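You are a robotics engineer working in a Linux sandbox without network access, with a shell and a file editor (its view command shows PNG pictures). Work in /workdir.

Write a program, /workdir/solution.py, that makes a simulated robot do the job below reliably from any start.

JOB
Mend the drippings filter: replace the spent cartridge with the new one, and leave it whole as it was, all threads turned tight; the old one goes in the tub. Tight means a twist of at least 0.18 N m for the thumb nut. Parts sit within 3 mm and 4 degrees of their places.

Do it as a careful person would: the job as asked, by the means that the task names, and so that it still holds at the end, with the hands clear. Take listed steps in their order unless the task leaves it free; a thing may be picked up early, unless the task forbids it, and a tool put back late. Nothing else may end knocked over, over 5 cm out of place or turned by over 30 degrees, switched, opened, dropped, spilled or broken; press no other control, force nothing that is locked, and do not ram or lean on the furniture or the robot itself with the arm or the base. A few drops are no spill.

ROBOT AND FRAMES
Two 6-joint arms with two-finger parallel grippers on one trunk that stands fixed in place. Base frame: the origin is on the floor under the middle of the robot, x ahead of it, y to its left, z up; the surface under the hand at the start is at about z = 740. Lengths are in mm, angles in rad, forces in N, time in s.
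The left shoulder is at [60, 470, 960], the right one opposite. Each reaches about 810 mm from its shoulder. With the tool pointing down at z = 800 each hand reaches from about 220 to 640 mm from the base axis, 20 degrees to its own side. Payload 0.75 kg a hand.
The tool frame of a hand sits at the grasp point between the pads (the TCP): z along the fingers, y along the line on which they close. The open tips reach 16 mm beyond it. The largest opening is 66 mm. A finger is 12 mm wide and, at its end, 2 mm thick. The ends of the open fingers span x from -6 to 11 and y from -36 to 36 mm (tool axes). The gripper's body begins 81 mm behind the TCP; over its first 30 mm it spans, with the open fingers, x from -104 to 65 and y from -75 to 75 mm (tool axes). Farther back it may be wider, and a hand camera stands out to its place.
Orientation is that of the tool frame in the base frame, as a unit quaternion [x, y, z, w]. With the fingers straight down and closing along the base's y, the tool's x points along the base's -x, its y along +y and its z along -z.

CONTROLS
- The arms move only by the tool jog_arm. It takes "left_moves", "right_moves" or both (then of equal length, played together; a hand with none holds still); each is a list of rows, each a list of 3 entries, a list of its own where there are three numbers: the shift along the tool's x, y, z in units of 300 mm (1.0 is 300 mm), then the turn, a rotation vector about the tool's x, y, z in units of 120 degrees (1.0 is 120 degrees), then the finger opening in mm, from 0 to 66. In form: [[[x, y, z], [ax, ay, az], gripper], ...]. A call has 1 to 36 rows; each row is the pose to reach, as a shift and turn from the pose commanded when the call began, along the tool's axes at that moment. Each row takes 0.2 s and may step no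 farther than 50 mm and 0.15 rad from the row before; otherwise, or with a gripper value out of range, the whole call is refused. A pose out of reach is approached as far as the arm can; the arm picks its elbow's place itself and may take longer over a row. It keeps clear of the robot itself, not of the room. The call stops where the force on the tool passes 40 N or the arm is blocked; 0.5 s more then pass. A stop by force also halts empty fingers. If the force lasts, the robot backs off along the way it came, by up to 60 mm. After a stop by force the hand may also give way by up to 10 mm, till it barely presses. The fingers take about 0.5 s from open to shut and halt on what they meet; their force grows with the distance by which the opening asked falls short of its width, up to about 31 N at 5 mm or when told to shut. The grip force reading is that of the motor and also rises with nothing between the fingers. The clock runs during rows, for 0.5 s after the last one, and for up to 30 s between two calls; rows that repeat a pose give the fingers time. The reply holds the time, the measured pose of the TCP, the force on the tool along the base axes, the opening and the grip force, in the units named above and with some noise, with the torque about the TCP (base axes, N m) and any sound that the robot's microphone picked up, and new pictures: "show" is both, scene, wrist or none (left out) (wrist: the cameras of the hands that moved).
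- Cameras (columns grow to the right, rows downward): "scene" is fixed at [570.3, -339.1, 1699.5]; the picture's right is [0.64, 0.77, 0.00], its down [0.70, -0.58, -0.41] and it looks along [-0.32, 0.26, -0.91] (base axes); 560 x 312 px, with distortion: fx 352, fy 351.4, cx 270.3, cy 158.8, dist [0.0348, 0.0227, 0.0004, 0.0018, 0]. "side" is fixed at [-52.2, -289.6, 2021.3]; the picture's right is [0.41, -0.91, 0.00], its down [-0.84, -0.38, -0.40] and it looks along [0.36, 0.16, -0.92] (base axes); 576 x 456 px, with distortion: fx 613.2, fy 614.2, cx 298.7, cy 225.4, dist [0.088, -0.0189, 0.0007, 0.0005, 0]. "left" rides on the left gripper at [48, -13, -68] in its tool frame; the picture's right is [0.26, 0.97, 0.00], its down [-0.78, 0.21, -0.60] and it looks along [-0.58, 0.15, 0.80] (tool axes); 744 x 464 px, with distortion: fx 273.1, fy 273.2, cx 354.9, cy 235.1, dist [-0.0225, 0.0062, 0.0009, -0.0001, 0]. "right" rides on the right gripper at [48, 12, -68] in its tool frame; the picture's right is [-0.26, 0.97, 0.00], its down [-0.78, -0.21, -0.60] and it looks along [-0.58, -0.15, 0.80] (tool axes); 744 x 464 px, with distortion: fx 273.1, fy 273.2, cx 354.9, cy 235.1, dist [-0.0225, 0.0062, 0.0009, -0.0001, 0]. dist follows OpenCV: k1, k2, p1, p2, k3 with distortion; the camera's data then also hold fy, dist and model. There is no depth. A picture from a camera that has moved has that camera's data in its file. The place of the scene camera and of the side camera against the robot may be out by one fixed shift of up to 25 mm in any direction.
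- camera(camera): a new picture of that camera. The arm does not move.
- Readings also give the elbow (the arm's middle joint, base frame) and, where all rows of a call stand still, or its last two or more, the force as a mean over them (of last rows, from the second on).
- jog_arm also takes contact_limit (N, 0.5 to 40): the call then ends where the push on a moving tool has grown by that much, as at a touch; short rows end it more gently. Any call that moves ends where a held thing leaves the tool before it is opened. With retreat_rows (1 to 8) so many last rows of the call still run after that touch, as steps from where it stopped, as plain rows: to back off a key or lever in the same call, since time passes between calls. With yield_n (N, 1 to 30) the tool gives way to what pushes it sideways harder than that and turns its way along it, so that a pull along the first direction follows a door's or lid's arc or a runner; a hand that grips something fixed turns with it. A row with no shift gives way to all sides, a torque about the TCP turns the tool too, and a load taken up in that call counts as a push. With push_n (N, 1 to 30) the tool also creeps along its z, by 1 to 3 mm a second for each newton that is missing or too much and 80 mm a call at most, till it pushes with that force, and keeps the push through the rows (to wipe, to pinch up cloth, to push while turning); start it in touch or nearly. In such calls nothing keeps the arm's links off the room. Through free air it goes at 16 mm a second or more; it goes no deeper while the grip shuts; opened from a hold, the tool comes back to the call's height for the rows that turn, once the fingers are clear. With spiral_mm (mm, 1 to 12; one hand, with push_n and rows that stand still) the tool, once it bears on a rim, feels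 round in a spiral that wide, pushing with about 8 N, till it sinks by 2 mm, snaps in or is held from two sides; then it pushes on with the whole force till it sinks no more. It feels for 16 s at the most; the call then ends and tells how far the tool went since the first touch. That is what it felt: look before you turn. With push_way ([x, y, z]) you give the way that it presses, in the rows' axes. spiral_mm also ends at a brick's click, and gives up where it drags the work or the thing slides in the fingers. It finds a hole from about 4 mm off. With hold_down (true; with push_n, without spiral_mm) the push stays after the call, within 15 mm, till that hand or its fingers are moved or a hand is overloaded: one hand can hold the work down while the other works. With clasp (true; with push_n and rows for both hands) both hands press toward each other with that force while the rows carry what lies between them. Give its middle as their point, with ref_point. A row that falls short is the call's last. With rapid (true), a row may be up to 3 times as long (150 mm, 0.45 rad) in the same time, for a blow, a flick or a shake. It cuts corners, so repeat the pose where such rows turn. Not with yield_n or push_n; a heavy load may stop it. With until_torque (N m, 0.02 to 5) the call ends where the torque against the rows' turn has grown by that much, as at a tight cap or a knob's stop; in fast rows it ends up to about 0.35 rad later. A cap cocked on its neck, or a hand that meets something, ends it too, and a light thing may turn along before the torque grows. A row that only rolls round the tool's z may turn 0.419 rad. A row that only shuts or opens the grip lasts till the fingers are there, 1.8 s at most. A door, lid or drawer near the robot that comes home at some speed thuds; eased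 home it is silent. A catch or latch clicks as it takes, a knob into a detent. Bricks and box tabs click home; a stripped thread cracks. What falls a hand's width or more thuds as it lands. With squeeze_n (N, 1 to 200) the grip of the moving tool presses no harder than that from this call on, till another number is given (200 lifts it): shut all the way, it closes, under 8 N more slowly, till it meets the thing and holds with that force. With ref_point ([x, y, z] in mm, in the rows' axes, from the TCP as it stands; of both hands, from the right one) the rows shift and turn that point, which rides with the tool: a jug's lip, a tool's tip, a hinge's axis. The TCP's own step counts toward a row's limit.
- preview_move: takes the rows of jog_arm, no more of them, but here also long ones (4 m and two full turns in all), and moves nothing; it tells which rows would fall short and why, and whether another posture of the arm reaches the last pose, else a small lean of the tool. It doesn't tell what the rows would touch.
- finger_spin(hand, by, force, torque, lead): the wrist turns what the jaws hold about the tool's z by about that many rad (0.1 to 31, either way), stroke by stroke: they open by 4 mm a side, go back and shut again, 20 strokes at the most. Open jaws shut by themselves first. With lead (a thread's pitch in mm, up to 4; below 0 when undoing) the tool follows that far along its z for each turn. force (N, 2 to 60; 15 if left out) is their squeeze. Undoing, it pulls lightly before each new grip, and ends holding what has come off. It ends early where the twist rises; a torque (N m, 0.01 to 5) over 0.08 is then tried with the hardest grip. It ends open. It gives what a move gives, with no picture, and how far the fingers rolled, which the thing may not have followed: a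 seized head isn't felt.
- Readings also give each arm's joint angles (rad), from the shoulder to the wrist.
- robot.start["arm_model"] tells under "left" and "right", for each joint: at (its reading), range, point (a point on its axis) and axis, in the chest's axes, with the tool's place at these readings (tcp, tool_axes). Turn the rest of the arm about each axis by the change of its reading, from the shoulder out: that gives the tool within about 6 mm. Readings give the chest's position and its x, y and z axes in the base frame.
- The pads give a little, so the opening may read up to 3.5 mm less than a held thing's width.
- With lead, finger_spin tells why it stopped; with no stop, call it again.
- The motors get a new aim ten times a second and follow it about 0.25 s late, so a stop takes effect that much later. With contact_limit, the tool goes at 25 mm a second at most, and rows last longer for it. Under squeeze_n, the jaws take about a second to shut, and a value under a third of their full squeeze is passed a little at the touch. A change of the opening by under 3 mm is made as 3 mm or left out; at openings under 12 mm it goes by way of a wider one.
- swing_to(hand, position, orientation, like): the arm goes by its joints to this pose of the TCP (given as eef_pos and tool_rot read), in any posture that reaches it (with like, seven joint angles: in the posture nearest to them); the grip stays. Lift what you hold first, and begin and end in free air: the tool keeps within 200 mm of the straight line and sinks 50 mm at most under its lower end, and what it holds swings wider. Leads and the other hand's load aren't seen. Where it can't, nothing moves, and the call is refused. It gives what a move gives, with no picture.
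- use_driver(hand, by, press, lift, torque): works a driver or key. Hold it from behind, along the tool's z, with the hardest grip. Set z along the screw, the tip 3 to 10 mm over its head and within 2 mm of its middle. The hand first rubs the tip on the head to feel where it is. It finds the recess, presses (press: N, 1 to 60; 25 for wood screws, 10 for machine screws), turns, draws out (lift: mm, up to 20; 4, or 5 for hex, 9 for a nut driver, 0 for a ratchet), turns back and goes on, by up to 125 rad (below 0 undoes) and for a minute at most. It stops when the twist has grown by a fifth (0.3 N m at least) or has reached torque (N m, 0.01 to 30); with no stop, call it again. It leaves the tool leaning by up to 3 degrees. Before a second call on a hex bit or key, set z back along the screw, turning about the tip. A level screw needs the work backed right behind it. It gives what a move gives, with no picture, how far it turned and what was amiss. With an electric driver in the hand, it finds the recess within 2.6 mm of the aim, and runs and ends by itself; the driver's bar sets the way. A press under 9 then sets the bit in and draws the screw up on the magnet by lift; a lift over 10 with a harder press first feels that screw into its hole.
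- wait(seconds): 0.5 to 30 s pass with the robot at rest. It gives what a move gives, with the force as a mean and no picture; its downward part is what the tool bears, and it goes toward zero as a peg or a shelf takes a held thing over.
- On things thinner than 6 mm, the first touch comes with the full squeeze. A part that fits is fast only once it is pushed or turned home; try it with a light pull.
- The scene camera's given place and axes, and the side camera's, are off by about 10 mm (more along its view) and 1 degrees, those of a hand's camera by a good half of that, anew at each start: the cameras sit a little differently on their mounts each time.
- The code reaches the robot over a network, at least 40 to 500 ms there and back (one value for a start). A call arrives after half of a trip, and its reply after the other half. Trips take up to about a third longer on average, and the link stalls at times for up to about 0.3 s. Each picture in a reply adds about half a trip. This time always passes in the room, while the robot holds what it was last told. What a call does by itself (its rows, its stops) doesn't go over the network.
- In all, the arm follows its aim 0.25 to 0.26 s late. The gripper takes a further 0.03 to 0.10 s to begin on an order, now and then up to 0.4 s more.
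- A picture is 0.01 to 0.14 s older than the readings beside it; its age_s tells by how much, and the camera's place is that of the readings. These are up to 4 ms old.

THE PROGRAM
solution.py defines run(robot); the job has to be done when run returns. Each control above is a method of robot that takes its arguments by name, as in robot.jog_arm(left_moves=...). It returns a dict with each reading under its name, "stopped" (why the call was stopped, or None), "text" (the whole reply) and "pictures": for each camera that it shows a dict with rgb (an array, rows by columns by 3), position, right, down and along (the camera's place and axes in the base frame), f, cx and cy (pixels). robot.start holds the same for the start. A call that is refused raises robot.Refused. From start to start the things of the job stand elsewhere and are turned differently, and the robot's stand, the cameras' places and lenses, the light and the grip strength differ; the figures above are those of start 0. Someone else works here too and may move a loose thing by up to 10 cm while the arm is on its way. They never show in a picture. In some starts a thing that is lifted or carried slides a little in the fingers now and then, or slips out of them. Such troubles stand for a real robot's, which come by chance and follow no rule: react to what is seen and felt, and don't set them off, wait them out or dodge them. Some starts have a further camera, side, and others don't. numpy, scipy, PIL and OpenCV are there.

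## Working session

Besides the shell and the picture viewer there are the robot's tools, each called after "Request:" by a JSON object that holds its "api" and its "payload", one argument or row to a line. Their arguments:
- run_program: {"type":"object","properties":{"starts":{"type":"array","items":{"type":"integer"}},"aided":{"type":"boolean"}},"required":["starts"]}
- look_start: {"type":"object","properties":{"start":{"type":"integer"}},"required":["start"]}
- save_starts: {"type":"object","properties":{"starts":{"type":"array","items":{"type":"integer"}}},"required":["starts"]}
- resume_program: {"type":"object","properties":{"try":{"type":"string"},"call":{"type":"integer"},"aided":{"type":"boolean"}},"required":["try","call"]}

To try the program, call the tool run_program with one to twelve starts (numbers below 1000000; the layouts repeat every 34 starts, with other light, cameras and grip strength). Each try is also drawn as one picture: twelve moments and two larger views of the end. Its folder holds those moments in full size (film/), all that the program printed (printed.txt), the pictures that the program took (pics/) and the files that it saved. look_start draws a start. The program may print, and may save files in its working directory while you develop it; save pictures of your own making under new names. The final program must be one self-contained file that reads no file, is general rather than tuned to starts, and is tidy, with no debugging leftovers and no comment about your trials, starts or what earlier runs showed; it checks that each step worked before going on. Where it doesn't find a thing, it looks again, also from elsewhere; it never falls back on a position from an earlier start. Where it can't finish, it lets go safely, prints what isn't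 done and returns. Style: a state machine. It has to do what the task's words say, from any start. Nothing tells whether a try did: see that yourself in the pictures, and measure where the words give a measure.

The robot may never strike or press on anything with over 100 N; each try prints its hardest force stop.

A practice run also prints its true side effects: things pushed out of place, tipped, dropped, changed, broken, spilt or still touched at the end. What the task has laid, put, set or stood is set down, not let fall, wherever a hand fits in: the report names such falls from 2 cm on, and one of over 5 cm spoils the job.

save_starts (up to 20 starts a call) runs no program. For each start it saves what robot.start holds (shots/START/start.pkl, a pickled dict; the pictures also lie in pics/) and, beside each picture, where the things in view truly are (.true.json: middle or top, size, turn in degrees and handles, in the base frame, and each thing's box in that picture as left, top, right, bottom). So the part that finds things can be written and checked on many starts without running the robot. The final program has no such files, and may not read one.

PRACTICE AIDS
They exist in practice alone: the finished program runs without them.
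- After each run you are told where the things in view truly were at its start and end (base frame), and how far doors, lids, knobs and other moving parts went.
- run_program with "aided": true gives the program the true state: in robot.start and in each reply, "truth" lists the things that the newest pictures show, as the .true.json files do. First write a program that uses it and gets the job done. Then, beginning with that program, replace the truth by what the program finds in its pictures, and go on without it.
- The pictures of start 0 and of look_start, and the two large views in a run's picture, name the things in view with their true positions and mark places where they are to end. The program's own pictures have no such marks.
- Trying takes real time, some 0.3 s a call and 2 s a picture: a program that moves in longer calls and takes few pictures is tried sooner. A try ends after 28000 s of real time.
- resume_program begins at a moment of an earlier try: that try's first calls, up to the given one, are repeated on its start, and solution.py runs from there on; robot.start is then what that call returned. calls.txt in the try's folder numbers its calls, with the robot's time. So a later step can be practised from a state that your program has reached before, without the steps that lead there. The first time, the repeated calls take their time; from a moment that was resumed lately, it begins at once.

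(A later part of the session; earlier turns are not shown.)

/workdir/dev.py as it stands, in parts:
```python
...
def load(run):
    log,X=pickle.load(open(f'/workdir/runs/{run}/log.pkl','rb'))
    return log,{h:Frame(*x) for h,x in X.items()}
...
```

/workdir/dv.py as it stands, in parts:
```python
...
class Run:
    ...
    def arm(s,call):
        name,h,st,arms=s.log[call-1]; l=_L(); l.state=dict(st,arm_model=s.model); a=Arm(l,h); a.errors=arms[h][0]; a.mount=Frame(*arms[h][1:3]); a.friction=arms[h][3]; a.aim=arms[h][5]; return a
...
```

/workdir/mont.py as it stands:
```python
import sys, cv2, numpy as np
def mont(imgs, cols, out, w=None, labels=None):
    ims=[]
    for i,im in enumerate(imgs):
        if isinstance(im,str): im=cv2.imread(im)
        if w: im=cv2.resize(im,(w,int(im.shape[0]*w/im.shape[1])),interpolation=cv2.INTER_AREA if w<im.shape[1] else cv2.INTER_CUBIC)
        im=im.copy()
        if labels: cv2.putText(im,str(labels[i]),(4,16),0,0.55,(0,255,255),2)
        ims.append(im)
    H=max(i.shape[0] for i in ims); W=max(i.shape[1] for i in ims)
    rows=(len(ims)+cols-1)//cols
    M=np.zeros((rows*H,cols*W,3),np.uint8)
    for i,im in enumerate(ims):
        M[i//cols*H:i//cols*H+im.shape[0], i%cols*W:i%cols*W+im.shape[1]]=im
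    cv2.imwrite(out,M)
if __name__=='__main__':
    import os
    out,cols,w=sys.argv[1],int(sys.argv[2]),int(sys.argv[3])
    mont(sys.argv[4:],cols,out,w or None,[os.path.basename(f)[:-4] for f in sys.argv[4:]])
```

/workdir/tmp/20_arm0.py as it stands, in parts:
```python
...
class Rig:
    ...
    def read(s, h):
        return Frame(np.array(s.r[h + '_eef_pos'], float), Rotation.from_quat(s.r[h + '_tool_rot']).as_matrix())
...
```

```bash
cd /workdir && ls runs/026_start2 runs/027_start3; cat runs/026_start2/printed.txt; ls runs/026_start2/film; grep -n "==" runs/026_start2/log.txt | head -80
```

```text
runs/026_start2:
calls.txt
film
film.png
fits.pkl
log.txt
log2.pkl
pics
printed.txt
solution.py

runs/027_start3:
calls.txt
film
film.png
fits.pkl
log.txt
log2.pkl
pics
printed.txt
snaps.pkl
solution.py
setback at call 446 TIGHTEN the thumb nut doesn't come tight
setback at call 553 APPROACH the strainer basket isn't where it was
The new cartridge is in, the filter is whole and tight, and the spent one is in the tub.
00_0s.png
01_38s.png
02_78s.png
03_129s.png
04_185s.png
05_256s.png
06_359s.png
07_497s.png
08_681s.png
09_798s.png
10_933s.png
11_1052s.png
1:== SURVEY rise 0.0
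95:== world [348.14  50.5  828.19] tub [ 372.   -276.    744.19] new [ 325.98 -135.06  738.39] leaflet [500.   -74.   740.19] [ 0.92  0.14 -0.2  -0.56  0.89  0.87] [ 1.93  0.18  0.09 -3.43 -0.07  0.58]
96:== CHOOSE rise 0.0
97:== APPROACH filter lid left 0 yaw -56 -38 TABLE [360. 232. 740.] rise 0.0
106:== GRASP filter lid rise 0.0
113:== SET_DOWN filter lid rise 0.0
122:== RELEASE filter lid rise 0.0
129:== CHOOSE rise 0.0
130:== APPROACH strainer basket left 0 yaw -56 -22 TABLE [520. 280. 740.] rise 0.0
139:== GRASP strainer basket rise 0.0
146:== SET_DOWN strainer basket rise 0.0
155:== RELEASE strainer basket rise 0.0
162:== CHOOSE rise 0.0
163:== APPROACH hopper sleeve left 0 yaw -26 -15 TABLE [344. 392. 740.] rise 0.0
176:== GRASP hopper sleeve rise 0.0
183:== SET_DOWN hopper sleeve rise 0.0
193:== RELEASE hopper sleeve rise 0.0
200:== CHOOSE rise 0.0
201:== APPROACH thumb nut left 0 yaw -56 -7 TABLE [536. 408. 740.] rise 0.0
210:== UNSCREW thumb nut rise 0.1
309:== APPROACH thumb nut left 0 yaw -56 -7 TABLE [536. 408. 740.] rise 6.2
319:== GRASP thumb nut rise 6.7
327:== SET_DOWN thumb nut rise 6.7
336:== RELEASE thumb nut rise 6.7
343:== CHOOSE rise 6.2
344:== APPROACH clamp disc left 0 yaw -56 -1 TABLE [600. 456. 740.] rise 6.2
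354:== GRASP clamp disc rise 6.2
361:== SET_DOWN clamp disc rise 6.2
370:== RELEASE clamp disc rise 6.2
377:== CHOOSE rise 6.2
378:== APPROACH spent cartridge right 15 yaw 61 102 TUB [ 372. -276.  744.] rise 6.2
388:== GRASP spent cartridge rise 6.2
398:== SET_DOWN spent cartridge rise 6.2
407:== RELEASE spent cartridge rise 6.2
415:== CHOOSE rise 6.2
416:== APPROACH new cartridge right 15 yaw 92 61 FILTER [348.  52. 835.] rise 6.2
423:== GRASP new cartridge rise 6.2
430:== MOUNT new cartridge rise 6.2
449:== RELEASE new cartridge rise 6.2
457:== CHOOSE rise 6.2
458:== APPROACH clamp disc left 0 yaw -2 -55 FILTER [349.  52. 868.] rise 6.2
466:== GRASP clamp disc rise 6.2
473:== MOUNT clamp disc rise 6.2
490:== RELEASE clamp disc rise 6.2
498:== CHOOSE rise 6.2
499:== APPROACH thumb nut left 0 yaw -8 -56 FILTER [349.  50. 879.] rise 6.2
506:== GRASP thumb nut rise 6.2
514:== MOUNT thumb nut rise 6.2
528:== RELEASE thumb nut rise 6.2
537:== CHOOSE rise 6.0
538:== APPROACH thumb nut left 0 yaw -56 -56 FILTER [349.  50. 879.] rise 6.0
547:== TIGHTEN thumb nut rise 6.5
726:== SETBACK the thumb nut doesn't come tight
727:== CHOOSE rise 0.1
728:== APPROACH thumb nut left 0 yaw -56 -56 FILTER [348.  50. 880.] rise 0.1
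737:== TIGHTEN thumb nut rise 0.0
823:== CHOOSE rise 0.1
824:== APPROACH hopper sleeve left 0 yaw -15 -26 FILTER [338.  57. 820.] rise 0.1
834:== GRASP hopper sleeve rise 0.1
842:== MOUNT hopper sleeve rise 0.1
868:== RELEASE hopper sleeve rise 0.1
876:== CHOOSE rise 0.1
877:== APPROACH strainer basket left 0 yaw -23 -56 FILTER [337.  58. 905.] rise 0.1
884:== SETBACK the strainer basket isn't where it was
885:== CHOOSE rise 0.1
886:== SEARCH strainer basket rise 0.1
902:== CHOOSE rise 0.1
903:== APPROACH strainer basket left 30 yaw -94 -56 FILTER [338.  57. 905.] rise 0.1
913:== GRASP strainer basket rise 0.1
921:== MOUNT strainer basket rise 0.1
937:== RELEASE strainer basket rise 0.1
946:== CHOOSE rise 0.1
947:== APPROACH filter lid left 0 yaw -38 -56 FILTER [339.  58. 924.] rise 0.1
957:== GRASP filter lid rise 0.1
964:== MOUNT filter lid rise 0.1
981:== RELEASE filter lid rise 0.1
990:== CHOOSE rise 0.1
991:== FINISH filter lid rise 0.1
993:== cpu 69.83
```

```bash
cd /workdir && grep "^#" runs/027_start3/log.txt | cut -c1-150
```

```text
# stop roll 32 Tz -0.19 gap 26.9 nut in tool [ 0.5 -1.4 14.2] 52.0 -82.0 [411.0, 48.0]
# grip 19.5 4 roll 2 Tz 0.02 gap 26.6 nut in tool [-3.4  1.1 19.8] 52.0 -82.0 [411.0, 49.0]
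# undone roll 43 Tz -0.08 gap 26.6 nut in tool [-3.1 -0.6 19.4] 92.0 -82.0 [411.0, 49.0]
# regrip roll 43 Tz 0.02 gap 26.6 nut in tool [-1.3  0.2 18.6] 92.0 -82.0 [411.0, 49.0]
#    roll 39 Tz 0.13 gap 26.6 nut in tool [-1.1  0.4 18.5] 88.0 -82.0 [411.0, 49.0]
#    roll 34 Tz 0.08 gap 26.6 nut in tool [-1.1  0.5 18.5] 83.0 -82.0 [411.0, 49.0]
#    roll 29 Tz 0.04 gap 26.6 nut in tool [-1.1  0.5 18.5] 78.0 -82.0 [411.0, 49.0]
#    roll 24 Tz 0.10 gap 26.6 nut in tool [-1.   0.7 18.4] 74.0 -82.0 [411.0, 49.0]
#    roll 20 Tz 0.08 gap 26.6 nut in tool [-1.2  0.7 18.4] 69.0 -82.0 [411.0, 49.0]
#    roll 15 Tz 0.07 gap 26.6 nut in tool [-0.9  0.8 18.4] 64.0 -82.0 [411.0, 49.0]
#    roll 10 Tz 0.14 gap 26.6 nut in tool [-1.   0.8 18.3] 59.0 -82.0 [411.0, 49.0]
#    roll 5 Tz 0.09 gap 26.6 nut in tool [-1.   1.  18.3] 54.0 -82.0 [411.0, 49.0]
#    roll -0 Tz 0.04 gap 26.6 nut in tool [-0.8  0.9 18.2] 49.0 -82.0 [411.0, 49.0]
#    roll -5 Tz 0.09 gap 26.6 nut in tool [-0.7  1.  18.2] 45.0 -82.0 [411.0, 49.0]
#    roll -9 Tz 0.24 gap 26.6 nut in tool [-0.8  1.1 18.2] 41.0 -83.0 [411.0, 49.0]
#    roll -14 Tz 0.14 gap 26.6 nut in tool [-0.6  1.1 18.1] 36.0 -83.0 [411.0, 49.0]
#    roll -19 Tz 0.15 gap 26.6 nut in tool [-0.5  1.2 18.1] 31.0 -83.0 [411.0, 49.0]
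# grip 16.5 4 roll 0 Tz -0.10 gap 27.2 nut in tool [-1.2  0.8 16. ] 31.0 -83.0 [411.0, 49.0]
# undone roll 43 Tz -0.07 gap 26.9 nut in tool [-1.3 -0.3 15.8] 74.0 -83.0 [411.0, 49.0]
# regrip roll 44 Tz 0.08 gap 26.9 nut in tool [-1.   0.3 14.8] 74.0 -83.0 [411.0, 49.0]
#    roll 39 Tz 0.06 gap 26.9 nut in tool [-1.   0.3 14.8] 69.0 -83.0 [411.0, 49.0]
#    roll 34 Tz 0.06 gap 26.9 nut in tool [-1.   0.4 14.8] 64.0 -83.0 [411.0, 49.0]
#    roll 29 Tz 0.04 gap 26.9 nut in tool [-1.   0.5 14.6] 59.0 -83.0 [411.0, 49.0]
#    roll 25 Tz 0.12 gap 26.9 nut in tool [-1.   0.5 14.7] 55.0 -83.0 [411.0, 49.0]
#    roll 20 Tz 0.09 gap 26.9 nut in tool [-1.   0.8 14.7] 50.0 -83.0 [411.0, 49.0]
#    roll 15 Tz 0.13 gap 26.9 nut in tool [-1.   0.9 14.7] 45.0 -83.0 [411.0, 49.0]
#    roll 10 Tz 0.16 gap 26.9 nut in tool [-0.9  1.  14.6] 40.0 -83.0 [411.0, 49.0]
#    roll 5 Tz 0.22 gap 26.9 nut in tool [-0.9  1.  14.6] 35.0 -83.0 [411.0, 49.0]
#    roll 1 Tz 0.25 gap 26.9 nut in tool [-0.9  1.  14.5] 31.0 -83.0 [411.0, 49.0]
#    roll -4 Tz 0.32 gap 26.9 nut in tool [-0.8  1.1 14.5] 26.0 -83.0 [411.0, 49.0]
#    roll -9 Tz 0.36 gap 27.2 nut in tool [-0.9  1.  14.4] 23.0 -83.0 [411.0, 49.0]
#    roll -14 Tz 0.31 gap 27.2 nut in tool [-1.6  1.  14.2] 23.0 -83.0 [411.0, 49.0]
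#    roll -19 Tz 0.14 gap 26.6 nut in tool [-2.5  0.9 14.1] 23.0 -83.0 [411.0, 49.0]
# grip 13.5 4 roll -0 Tz 0.07 gap 26.6 nut in tool [-1.1  0.9 14.2] 22.0 -83.0 [411.0, 49.0]
# undone roll 43 Tz -0.06 gap 26.6 nut in tool [-1.8 -0.7 13.5] 62.0 -83.0 [411.0, 49.0]
# regrip roll 43 Tz -0.05 gap 25.3 nut in tool [-1.2  0.4 12.3] 63.0 -83.0 [411.0, 49.0]
#    roll 39 Tz 0.12 gap 25.3 nut in tool [-1.3  0.4 12.2] 59.0 -83.0 [411.0, 49.0]
#    roll 34 Tz 0.11 gap 25.0 nut in tool [-1.3  0.5 12. ] 54.0 -83.0 [411.0, 49.0]
#    roll 29 Tz 0.17 gap 25.0 nut in tool [-1.2  0.4 11.9] 50.0 -83.0 [411.0, 49.0]
#    roll 24 Tz 0.16 gap 25.0 nut in tool [-1.3  0.5 11.6] 45.0 -83.0 [411.0, 49.0]
#    roll 19 Tz 0.14 gap 25.0 nut in tool [-1.   0.5 11.3] 40.0 -83.0 [411.0, 49.0]
#    roll 14 Tz 0.18 gap 25.0 nut in tool [-1.   0.6 11.1] 36.0 -83.0 [411.0, 49.0]
#    roll 10 Tz 0.21 gap 25.0 nut in tool [-1.   0.5 11. ] 31.0 -83.0 [411.0, 49.0]
#    roll 5 Tz 0.20 gap 25.0 nut in tool [-0.8  0.6 10.8] 27.0 -83.0 [411.0, 49.0]
#    roll 0 Tz 0.34 gap 25.0 nut in tool [-1.3  1.  10.4] 25.0 -83.0 [411.0, 49.0]
#    roll -5 Tz 0.42 gap 25.0 nut in tool [-1.3  1.1  9.9] 22.0 -83.0 [411.0, 49.0]
#    roll -9 Tz 0.33 gap 25.0 nut in tool [-1.3  1.   8.9] 22.0 -83.0 [411.0, 49.0]
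#    roll -15 Tz 0.19 gap 25.0 nut in tool [-1.4  1.   8.3] 21.0 -83.0 [411.0, 49.0]
#    roll -20 Tz 0.19 gap 25.0 nut in tool [-1.5  1.1  8.4] 16.0 -83.0 [411.0, 49.0]
# grip 19.5 0 roll -0 Tz 0.02 gap 26.9 nut in tool [-0.9  0.7 19.5] 16.0 -83.0 [411.0, 49.0]
# undone roll 43 Tz -0.10 gap 26.6 nut in tool [-1.1 -0.5 19.3] 60.0 -83.0 [410.0, 49.0]
# regrip roll 43 Tz 0.00 gap 26.6 nut in tool [-2.3  0.2 19.7] 60.0 -83.0 [410.0, 50.0]
#    roll 39 Tz 0.24 gap 26.6 nut in tool [-2.6  0.4 19.8] 59.0 -83.0 [410.0, 50.0]
#    roll 35 Tz 0.43 gap 26.6 nut in tool [-2.   0.5 19.8] 58.0 -83.0 [410.0, 50.0]
#    roll 30 Tz 0.40 gap 26.6 nut in tool [-2.4  0.7 19.8] 56.0 -84.0 [410.0, 50.0]
#    roll 25 Tz 0.20 gap 26.6 nut in tool [-2.   0.8 19.7] 51.0 -84.0 [410.0, 50.0]
#    roll 20 Tz 0.44 gap 26.9 nut in tool [-2.9  0.6 19.7] 51.0 -85.0 [410.0, 50.0]
#    roll 15 Tz 0.39 gap 26.9 nut in tool [-2.7  0.4 19.6] 48.0 -86.0 [411.0, 50.0]
#    roll 10 Tz 0.32 gap 26.9 nut in tool [-2.9  0.2 19.3] 44.0 -86.0 [411.0, 50.0]
#    roll 5 Tz 0.37 gap 26.9 nut in tool [-2.8  0.1 19.4] 41.0 -87.0 [411.0, 51.0]
#    roll 1 Tz 0.39 gap 27.2 nut in tool [-2.6 -0.2 19.5] 39.0 -88.0 [412.0, 51.0]
#    roll -5 Tz 0.23 gap 26.9 nut in tool [-3.  -1.4 19.5] 38.0 -89.0 [413.0, 51.0]
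#    roll -10 Tz 0.21 gap 26.2 nut in tool [-3.8 -2.  19.6] 38.0 -90.0 [413.0, 51.0]
#    roll -14 Tz 0.29 gap 26.2 nut in tool [-4.4 -2.3 19.7] 37.0 -90.0 [414.0, 50.0]
#    roll -19 Tz 0.33 gap 26.2 nut in tool [-4.7 -2.6 19.6] 38.0 -92.0 [415.0, 50.0]
```

```bash
cd /workdir && cat > t12.py <<'E'
from dv import *
r=Run('027_start3')
prev=None
for i,(name,h,st,arms) in enumerate(r.log):
    if not h: continue
    a=r.arm(i+1)
    kw=arms[h][6]
    rows=kw.get(h+'_moves')
    # aim after call = aim logged before next call
    nxt=r.log[i+1][3][h][5] if i+1<len(r.log) else None
    if nxt is None: break
    q=np.array(st[h+'_joint angles'])[a.chain.used]
    T={t['name']:t for t in st.get('truth',[]) if 'centre' in t}
    y=((T['thumb nut']['yaw']-T['drippings crock']['yaw']+540)%360-180) if st['pictures'] and 'thumb nut' in T and 'drippings crock' in T else ''
    if 8<i<175: print(i+1,len(rows),'lag %.2f'%np.degrees(nxt[5]-q[5]),'q5 %.1f'%np.degrees(q[5]),'T',st[h+'_ft_torque'],'F',st[h+'_wrist_force'],st[h+'_finger_gap'],st[h+'_grasp_force'],y)
E
python3 t12.py | cut -c1-130 | sed -n '45,170p'
```

```text
54 1 lag -0.86 q5 -19.4 T [0.25, 0.18, 0.13] F [9.7, -11.4, 14.3] 26.6 32.9 31.0
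55 1 lag -0.80 q5 -19.5 T [0.28, 0.2, 0.09] F [10.3, -10.8, 14.6] 26.6 33.8 31.0
56 1 lag -0.80 q5 -19.5 T [-0.22, -0.29, 0.1] F [-5.2, 5.3, 0.4] 26.6 33.4 
57 2 lag -0.57 q5 -19.7 T [0.15, 0.17, 0.06] F [9.2, -10.0, 1.4] 37.4 0.0 
58 1 lag 0.17 q5 -0.2 T [-0.09, -0.08, 0.0] F [-3.6, 5.9, -2.1] 37.4 0.1 
59 2 lag -0.11 q5 0.1 T [0.07, 0.22, -0.1] F [1.7, -2.1, 0.2] 27.2 32.9 
60 1 lag -0.11 q5 0.1 T [0.11, 0.23, -0.09] F [1.8, -2.6, 0.4] 27.2 33.4 31.0
61 2 lag -0.17 q5 0.2 T [-0.03, 0.08, 0.01] F [7.9, -9.6, 17.0] 27.2 33.1 
62 17 lag -0.11 q5 43.1 T [0.14, 0.21, -0.07] F [7.9, -9.2, 17.9] 26.9 32.8 
63 1 lag -0.11 q5 43.1 T [0.14, 0.2, -0.03] F [7.9, -8.7, 18.0] 26.9 33.2 74.0
64 1 lag -0.11 q5 43.1 T [0.17, 0.17, -0.03] F [6.6, -9.1, 17.6] 26.9 32.8 74.0
65 1 lag -0.34 q5 43.3 T [-0.14, -0.1, -0.11] F [-0.9, 4.0, -0.1] 26.9 33.4 
66 2 lag -0.40 q5 43.4 T [-0.23, -0.18, -0.04] F [-5.4, 8.5, -3.4] 38.1 0.0 
67 1 lag -0.40 q5 43.4 T [-0.23, -0.14, -0.01] F [-5.5, 7.7, -3.8] 38.1 0.1 
68 1 lag -0.17 q5 43.4 T [0.14, 0.14, 0.03] F [10.7, -13.1, 0.0] 38.1 0.2 
69 1 lag -0.29 q5 44.0 T [-0.21, -0.09, -0.04] F [8.1, -8.3, -2.5] 38.1 0.0 
70 1 lag -0.55 q5 43.8 T [-0.19, -0.15, 0.04] F [7.0, -9.5, -2.9] 38.1 0.1 
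71 2 lag -0.50 q5 43.7 T [0.23, 0.17, 0.03] F [14.7, -18.5, 0.4] 26.9 33.1 
72 2 lag -0.50 q5 43.7 T [0.01, -0.07, 0.08] F [7.4, -9.0, 12.8] 26.9 32.7 
73 1 lag -0.38 q5 43.6 T [-0.12, -0.1, 0.08] F [4.9, -4.7, 11.6] 26.9 32.8 74.0
74 5 lag -0.67 q5 39.0 T [0.17, 0.1, 0.06] F [9.7, -12.7, 14.8] 26.9 33.1 
75 1 lag -0.55 q5 38.9 T [0.24, 0.14, 0.05] F [10.1, -12.0, 14.4] 26.9 33.0 69.0
76 5 lag -0.73 q5 34.2 T [-0.19, -0.07, 0.06] F [2.0, -0.8, 10.2] 26.9 33.0 
77 1 lag -0.73 q5 34.2 T [-0.14, -0.06, 0.12] F [0.4, -1.2, 9.9] 26.9 33.1 64.0
78 5 lag -0.67 q5 29.3 T [0.17, 0.13, 0.04] F [10.3, -12.2, 15.1] 26.9 33.1 
79 1 lag -0.61 q5 29.2 T [0.2, 0.09, 0.05] F [10.4, -12.7, 15.3] 26.9 33.0 59.0
80 5 lag -0.96 q5 24.7 T [-0.12, -0.05, 0.12] F [2.2, -0.9, 9.8] 26.9 33.1 
81 1 lag -0.84 q5 24.6 T [-0.14, -0.04, 0.09] F [1.5, -0.2, 9.4] 26.9 33.5 55.0
82 5 lag -0.73 q5 19.6 T [0.19, 0.08, 0.09] F [4.2, -5.6, 12.0] 26.9 33.2 
83 1 lag -0.61 q5 19.5 T [0.02, 0.01, 0.1] F [2.5, -4.2, 10.6] 26.9 33.1 50.0
84 5 lag -0.78 q5 14.8 T [-0.01, 0.01, 0.13] F [3.3, -3.2, 10.0] 26.9 33.1 
85 1 lag -0.73 q5 14.7 T [-0.02, 0.03, 0.09] F [1.8, -2.8, 10.4] 26.9 32.8 45.0
86 5 lag -0.90 q5 10.0 T [-0.16, -0.06, 0.16] F [0.8, -1.3, 9.8] 26.9 32.9 
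87 1 lag -0.78 q5 9.9 T [-0.1, 0.01, 0.16] F [1.1, -1.4, 10.3] 26.9 33.6 40.0
88 5 lag -0.96 q5 5.2 T [-0.12, -0.03, 0.22] F [1.4, -1.4, 10.0] 26.9 33.5 
89 1 lag -0.73 q5 5.0 T [-0.12, 0.0, 0.14] F [0.8, -0.9, 9.5] 26.9 32.6 35.0
90 5 lag -1.18 q5 0.6 T [0.04, 0.34, 0.25] F [9.0, -11.8, 13.4] 26.9 33.1 
91 1 lag -1.01 q5 0.4 T [-0.02, 0.36, 0.19] F [9.9, -12.1, 14.2] 26.9 32.9 31.0
92 5 lag -1.47 q5 -4.0 T [-0.12, -0.07, 0.32] F [0.4, -2.4, 9.5] 26.9 33.1 
93 1 lag -1.30 q5 -4.2 T [-0.07, -0.06, 0.22] F [1.9, -2.2, 10.8] 26.9 32.9 26.0
94 5 lag -1.76 q5 -8.6 T [-0.25, -0.23, 0.36] F [-0.3, 1.2, 8.1] 27.2 32.6 
95 1 lag -1.47 q5 -8.9 T [-0.2, -0.13, 0.27] F [-0.2, 0.9, 7.9] 27.2 33.1 23.0
96 5 lag -1.30 q5 -13.9 T [-0.23, -0.18, 0.31] F [-6.1, 7.1, 6.8] 27.2 32.5 
97 1 lag -1.24 q5 -14.0 T [-0.23, -0.23, 0.23] F [-5.1, 6.4, 7.5] 27.2 33.5 23.0
98 5 lag -0.90 q5 -19.2 T [-0.16, -0.15, 0.14] F [-1.8, 2.9, 10.7] 26.6 33.2 
99 1 lag -0.90 q5 -19.2 T [-0.19, -0.07, 0.13] F [-1.6, 3.4, 10.0] 26.6 32.6 23.0
100 1 lag -0.78 q5 -19.3 T [-0.11, -0.12, 0.15] F [-2.2, 2.8, 9.9] 26.6 32.5 23.0
101 1 lag -0.78 q5 -19.3 T [-0.15, -0.21, 0.11] F [5.1, -6.8, 3.0] 26.6 32.5 
102 2 lag -0.38 q5 -19.7 T [-0.12, -0.06, 0.04] F [4.5, -5.5, 0.6] 37.8 0.0 
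103 1 lag 0.17 q5 -0.2 T [0.09, 0.06, -0.02] F [4.3, -4.8, 0.7] 37.8 0.1 
104 1 lag -0.64 q5 -0.1 T [0.17, 0.14, 0.06] F [-4.1, 7.4, -2.7] 37.8 0.0 
105 1 lag -0.57 q5 -0.1 T [0.18, 0.12, 0.02] F [-4.8, 5.8, -1.5] 37.8 0.2 
106 1 lag -0.55 q5 -0.1 T [-0.11, -0.09, 0.05] F [-7.1, 8.3, -2.8] 37.8 0.0 
107 2 lag -0.49 q5 -0.2 T [-0.07, 0.12, 0.07] F [-4.7, 3.8, -0.4] 26.6 32.6 
108 1 lag -0.49 q5 -0.2 T [-0.08, 0.05, 0.07] F [-3.2, 4.5, -0.3] 26.6 32.9 22.0
109 2 lag -0.49 q5 -0.2 T [0.03, -0.02, 0.1] F [0.7, -1.7, 12.3] 26.6 33.1 
110 18 lag 0.17 q5 42.8 T [0.26, 0.24, -0.06] F [11.8, -14.7, 17.0] 26.6 32.6 
111 1 lag 0.06 q5 42.9 T [0.16, 0.17, -0.07] F [12.2, -13.7, 17.0] 26.6 33.0 62.0
112 1 lag 0.06 q5 42.9 T [0.24, 0.21, -0.05] F [10.9, -13.7, 16.0] 26.6 32.6 62.0
113 1 lag 0.00 q5 43.0 T [-0.01, -0.09, -0.13] F [3.3, -3.2, 0.8] 26.6 33.1 
114 2 lag -0.11 q5 43.1 T [-0.13, -0.14, -0.01] F [2.3, -3.2, -1.1] 38.4 0.1 
115 1 lag -0.11 q5 43.1 T [-0.19, -0.14, -0.01] F [2.2, -2.7, -1.5] 38.4 0.2 
116 1 lag -0.47 q5 42.8 T [-0.09, -0.21, 0.0] F [-12.2, 15.0, -1.6] 38.4 0.1 
117 1 lag -0.21 q5 42.8 T [0.13, 0.19, -0.04] F [2.7, -2.1, -0.6] 38.4 0.1 
118 1 lag -0.21 q5 42.8 T [-0.11, -0.2, -0.02] F [3.1, -4.3, -0.8] 38.4 0.1 
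119 2 lag -0.21 q5 42.8 T [-0.17, -0.07, 0.0] F [2.7, -2.7, 0.5] 25.3 33.1 
120 2 lag -0.21 q5 42.8 T [0.1, 0.19, -0.05] F [10.1, -11.5, 15.5] 25.3 33.8 
121 1 lag -0.21 q5 42.8 T [0.15, 0.19, -0.01] F [10.1, -10.7, 15.4] 25.3 33.2 63.0
122 5 lag -0.90 q5 38.6 T [-0.26, -0.13, 0.12] F [-0.3, 0.8, 8.5] 25.3 32.8 
123 1 lag -0.78 q5 38.5 T [-0.2, -0.16, 0.1] F [-0.2, 1.0, 8.5] 25.3 32.7 59.0
124 5 lag -0.96 q5 33.8 T [-0.24, -0.22, 0.11] F [-6.4, 9.2, 5.9] 25.0 33.0 
125 1 lag -0.84 q5 33.7 T [-0.17, -0.21, 0.06] F [-5.7, 7.3, 5.3] 25.0 33.0 54.0
126 5 lag -0.90 q5 28.9 T [-0.14, -0.19, 0.17] F [0.1, 0.0, 9.1] 25.0 33.1 
127 1 lag -0.84 q5 28.8 T [-0.06, -0.15, 0.02] F [0.3, -0.7, 9.5] 25.0 33.3 50.0
128 5 lag -1.07 q5 24.2 T [-0.16, -0.26, 0.16] F [-7.9, 8.6, 6.1] 25.0 32.9 
129 1 lag -1.01 q5 24.1 T [-0.16, -0.18, 0.13] F [-5.8, 7.3, 6.6] 25.0 32.6 45.0
130 5 lag -0.78 q5 19.0 T [0.18, 0.1, 0.14] F [5.3, -7.5, 13.2] 25.0 32.8 
131 1 lag -0.67 q5 18.9 T [0.15, 0.16, 0.12] F [5.9, -6.7, 11.8] 25.0 33.0 40.0
132 5 lag -1.01 q5 14.4 T [0.24, 0.1, 0.18] F [6.6, -7.3, 12.6] 25.0 33.4 
133 1 lag -0.96 q5 14.3 T [0.18, 0.16, 0.13] F [4.4, -8.1, 11.9] 25.0 33.0 36.0
134 5 lag -1.13 q5 9.6 T [0.23, 0.11, 0.21] F [6.2, -8.5, 13.5] 25.0 32.8 
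135 1 lag -0.90 q5 9.4 T [0.21, 0.14, 0.16] F [4.9, -7.8, 12.4] 25.0 33.0 31.0
136 5 lag -1.19 q5 4.8 T [0.21, 0.16, 0.2] F [7.3, -9.4, 14.1] 25.0 33.0 
137 1 lag -0.96 q5 4.6 T [0.24, 0.1, 0.18] F [6.4, -9.4, 14.3] 25.0 33.0 27.0
138 5 lag -1.36 q5 0.1 T [-0.05, -0.02, 0.34] F [3.8, -4.9, 10.7] 25.0 32.9 
139 1 lag -1.13 q5 -0.1 T [0.08, 0.01, 0.25] F [3.6, -4.5, 10.2] 25.0 33.0 25.0
140 5 lag -1.59 q5 -4.5 T [-0.01, -0.05, 0.42] F [-2.7, 2.4, 8.0] 25.0 32.4 
141 1 lag -1.30 q5 -4.8 T [-0.11, -0.16, 0.34] F [-3.8, 4.0, 7.3] 25.0 32.4 22.0
142 5 lag -1.59 q5 -9.4 T [-0.13, -0.18, 0.33] F [-4.2, 4.0, 5.7] 25.0 33.3 
143 1 lag -1.36 q5 -9.6 T [-0.17, -0.21, 0.23] F [-3.9, 3.6, 6.7] 25.0 33.1 22.0
144 5 lag -1.13 q5 -14.7 T [-0.23, -0.14, 0.19] F [-5.2, 6.5, 5.0] 25.0 33.0 
145 1 lag -1.07 q5 -14.8 T [-0.22, -0.12, 0.13] F [-4.6, 5.1, 5.7] 25.0 33.1 21.0
146 5 lag -1.01 q5 -19.7 T [0.17, 0.16, 0.19] F [-0.3, -0.5, 6.8] 25.0 33.1 
147 1 lag -0.90 q5 -19.8 T [0.1, 0.1, 0.17] F [-0.5, 0.8, 8.4] 25.0 33.2 16.0
148 1 lag -0.90 q5 -19.8 T [0.02, 0.08, 0.14] F [0.0, 0.6, 8.3] 25.0 33.2 16.0
149 1 lag -0.90 q5 -19.8 T [0.19, 0.26, 0.1] F [8.1, -7.9, 5.8] 25.0 33.1 
150 2 lag -0.73 q5 -20.0 T [0.18, 0.26, 0.02] F [10.6, -12.9, 4.6] 37.8 0.1 
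151 1 lag 0.29 q5 -0.3 T [-0.01, -0.07, -0.02] F [-1.8, 3.9, -1.4] 37.8 0.0 
152 3 lag -0.29 q5 0.3 T [-0.22, -0.14, -0.03] F [0.0, 0.3, -5.8] 37.8 0.0 
153 1 lag -0.27 q5 -0.1 T [-0.22, -0.1, 0.05] F [1.6, -2.9, -0.3] 37.8 0.1 
154 2 lag -0.22 q5 -0.2 T [0.19, 0.02, 0.02] F [3.3, -6.6, 0.8] 26.9 33.0 
155 1 lag 0.18 q5 -0.6 T [-0.07, 0.05, -0.11] F [2.0, -5.0, 2.3] 26.6 33.2 16.0
156 2 lag 0.18 q5 -0.6 T [0.11, 0.15, -0.1] F [2.5, -4.5, 15.2] 26.6 32.8 
157 18 lag 0.34 q5 42.6 T [0.22, 0.09, -0.1] F [7.1, -9.5, 15.7] 26.6 33.2 
158 1 lag 0.34 q5 42.6 T [0.13, 0.15, -0.1] F [7.5, -10.4, 16.2] 26.6 32.6 60.0
159 1 lag 0.34 q5 42.6 T [0.15, 0.08, -0.1] F [6.2, -9.3, 15.7] 26.6 32.7 60.0
160 1 lag 0.34 q5 42.6 T [-0.35, -0.33, -0.1] F [-12.4, 14.2, -2.5] 26.6 32.6 
161 2 lag 0.17 q5 42.8 T [0.16, 0.17, -0.05] F [3.4, -4.5, 1.5] 37.8 0.1 
162 1 lag 0.17 q5 42.8 T [0.18, 0.17, 0.01] F [5.9, -7.6, 1.7] 37.8 0.0 
163 1 lag -0.32 q5 42.9 T [-0.17, -0.16, 0.01] F [-4.7, 4.5, -2.0] 37.8 0.1 
164 2 lag -0.32 q5 42.9 T [0.42, 0.17, 0.01] F [0.4, -4.7, 0.0] 26.6 33.0 
165 2 lag -0.32 q5 42.9 T [0.0, -0.07, 0.0] F [-7.1, 6.1, -0.2] 26.6 32.7 
166 1 lag -0.32 q5 42.9 T [-0.19, -0.15, -0.02] F [-6.1, 7.0, -0.3] 26.6 33.2 60.0
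167 5 lag -1.46 q5 39.2 T [0.14, 0.13, 0.24] F [2.3, -4.6, 0.3] 26.6 33.1 
168 1 lag -1.35 q5 39.1 T [0.12, 0.04, 0.23] F [1.5, -3.2, -0.1] 26.6 33.3 59.0
169 5 lag -2.04 q5 34.9 T [0.35, 0.04, 0.43] F [2.7, -4.4, 1.2] 26.6 33.0 
170 1 lag -1.75 q5 34.6 T [0.31, -0.02, 0.32] F [2.3, -4.8, 0.1] 26.6 32.8 58.0
171 5 lag -1.92 q5 29.9 T [-0.01, 0.37, 0.4] F [1.6, -2.5, 0.9] 26.6 32.9 
172 1 lag -1.69 q5 29.7 T [-0.18, 0.36, 0.34] F [2.4, -2.3, 0.5] 26.6 33.3 56.0
173 5 lag -1.41 q5 24.5 T [0.05, 0.33, 0.2] F [9.3, -12.1, 5.8] 26.6 33.2 
174 1 lag -1.18 q5 24.3 T [-0.03, 0.43, 0.18] F [8.2, -11.6, 6.1] 26.6 32.9 51.0
175 5 lag -1.75 q5 20.0 T [0.12, -0.01, 0.44] F [0.7, -3.0, 0.1] 26.9 32.7 
```

```bash
cd /workdir && cat > t13.py <<'E'
import pickle,sys,glob,re
import numpy as np
for run in sorted(glob.glob('runs/02[3-6]_*')):
    log,_=pickle.load(open(run+'/log2.pkl','rb'))
    lines=open(run+'/log.txt').read().split('\n')
    st={};cur='';n=0
    for l in lines:
        m=re.match(r'(\d+) ',l)
        if m: n=int(m.group(1)); st[n]=cur
        elif l.startswith('== ') and l.split()[1].isupper() and l.split()[1]!='SETBACK': cur=l.split()[1][:3]+(':n' if 'thumb' in l else '')
    out=[];last=None
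    for i,(name,h,r,arms) in enumerate(log):
        if not r['pictures']: continue
        T={t['name']:t for t in r.get('truth',[]) if 'centre' in t}
        if 'thumb nut' in T and 'drippings crock' in T and st.get(i+1,'').endswith(':n'):
            y=round((T['thumb nut']['yaw']-T['drippings crock']['yaw']+540)%360-180)
            s=st[i+1][:3]
            if s!=last: out.append('|'+s); last=s
            out.append(str(y))
    print(run[5:],' '.join(out))
E
python3 t13.py
```

```text
023_start0 |APP 0 0 |UNS -63 -128 165 101 40 -20 -80 -142 |GRA -142 |SET 173 |REL 173
023_start12 |APP 0 0 |UNS -59 -120 179 120 59 0 -61 |GRA -62
023_start5 |APP 0 0 |UNS 178 177 178
024_start0 |APP 0 0 |UNS -63 -128 167 103 40 -21 -81
024_start12 |APP 0 0 |UNS -61 -122 177 116 57 -7 -70 -133 164 |GRA 164 |SET -160 |REL -160 |APP -160 -160 |GRA -160 |MOU 164 164 |REL 163 |APP 163 163 |TIG -134 -70 -7 61 125 -174 -114 76
024_start5 |APP 0 0 |UNS -62 -125 173 108 44 -22 -91 -154 144 83 |GRA 83 |SET 26 |REL 26
025_start0 |APP 0 0 |UNS -64 -128 167 103 41 -21 -81 -143 155 |APP 156 156 |GRA 158 |SET -169 |REL -169 |APP -169 -169 |GRA -169 |MOU 159 159 |REL 159 |APP 159 159 |TIG -135 -75 -12 46 108 166 -134 60 60
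025_start12 |APP 0 0 |UNS -62 -124 175 113 51 -12 -75 -140 154 |APP 154 154 |GRA 154 |SET -170 |REL -170 |APP -170 -170 |GRA -170 |MOU 153 154 |REL 152 |APP 152 152 |TIG -144 -82 -22 38 98 158 -141 59 60
025_start5 |APP 0 0 |UNS -62 -123 176 114 51 -12 -77 -142 154 91 |APP 91 91 |GRA 93 |SET 36 |REL 36 |APP 36 36 |GRA 36 |MOU 93 93 |REL 94 |APP 94 94 |TIG 158 -140 -78 -15 48 110 173 -11 -11
025_start7 |APP 0 0 |UNS -63 -127 169 104 40 -21 -82 -143 156 |APP 156 156 |GRA 156 |SET 178 |REL 177 |APP 177 177 |GRA 178 |MOU 157 157 158 |REL 158 |APP 158 158 |TIG -138 -75 -13 47 108 169 -129 13 -32 -31
026_start1 |APP 0 0 |UNS -62 -124 174 111 48 -17 -82 -145 155 |APP 155 155 |GRA 156 |SET -172 |REL -168
026_start10 |APP 0 0 |UNS -64 -128 166 102 41 -21 -82 -144 156 96 |APP 98 98 |GRA 96 |SET 136 |REL 137 |APP 137 137 |GRA 137 |MOU 97 97 |REL 100 |APP 100 100 |TIG 164 -134 -73 -12 49 111 171 2 2
026_start2 |APP 0 0 |UNS -63 -126 169 103 39 -22 -83 -143 157 |APP 158 158 |GRA 158 |SET -154 |REL -153 |APP -153 -153 |GRA -153 |MOU 159 158 |REL 160 |APP 160 160 |TIG -137 -75 -14 45 106 166 -133 58 55 52 51 51 51 |APP 51 51 |TIG 49 45 40 40
026_start3 |APP 0 0 |UNS -66 -131 167 106 44 -16 -79 -141 157 93 |APP 93 93 |GRA 93 |SET 143 |REL 143 |APP 143 143 |GRA 143 |MOU 94 94 94 94 94 94 |REL 94 |APP 94 94 |TIG 162 -128 -66 -6 54 114 172 6 4 0 -4 -3 |SEA -3 -3 |APP -3 -3 |TIG -5 -7 -7
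026_start4 |APP 0 0 |UNS -63 -131 165 103 42 -18 -77 -140 159 |APP 160 160 |GRA 162 |SET 105 |REL 106 |APP 106 106 |GRA 107 |MOU 164 164 163 |REL 165 |APP 165 165 |TIG -132 -70 -10 50 111 173 -124 53 49 49
026_start6 |APP 0 0 |UNS -65 -130 167 106 44 -15 -77 -140 158 |APP 158 158 |GRA 157 |SET -170 |REL -170 |APP -170 -170 |GRA -169 |MOU 158 157 |REL 158 |APP 158 158 |TIG -130 -68 -6 54 114 175 -126 45 |APP 45 45 45 45 |TIG 44 42 38 35 35 |APP 35 35 |TIG 33 33
026_start8 |APP 0 0 |UNS -63 -126 170 107 41 -22 -84 -146 154 |APP 154 154 |GRA 154 |SET 135 |REL 134 |APP 134 134 |GRA 135 |MOU 156 156 156 |REL 157 |APP 157 157 |TIG -139 -77 -17 44 105 167 -131 71 55 54 54 53 53 |APP 53 53 |TIG 50 50 48 48
026_start9 |APP 0 0 |UNS -65 -130 167 107 46 -15 -75 -136 160 100 |APP 100 100 |GRA 100 |SET 134 |REL 135 |APP 135 135 |GRA 135 |MOU 101 102 101 |REL 108 |APP 108 108 |TIG 171 -127 -65 -6 54 115 175 1 0 -3 -2 18 18 |SEA 18 18 |APP 18 18 |TIG 13 -5 -4
```

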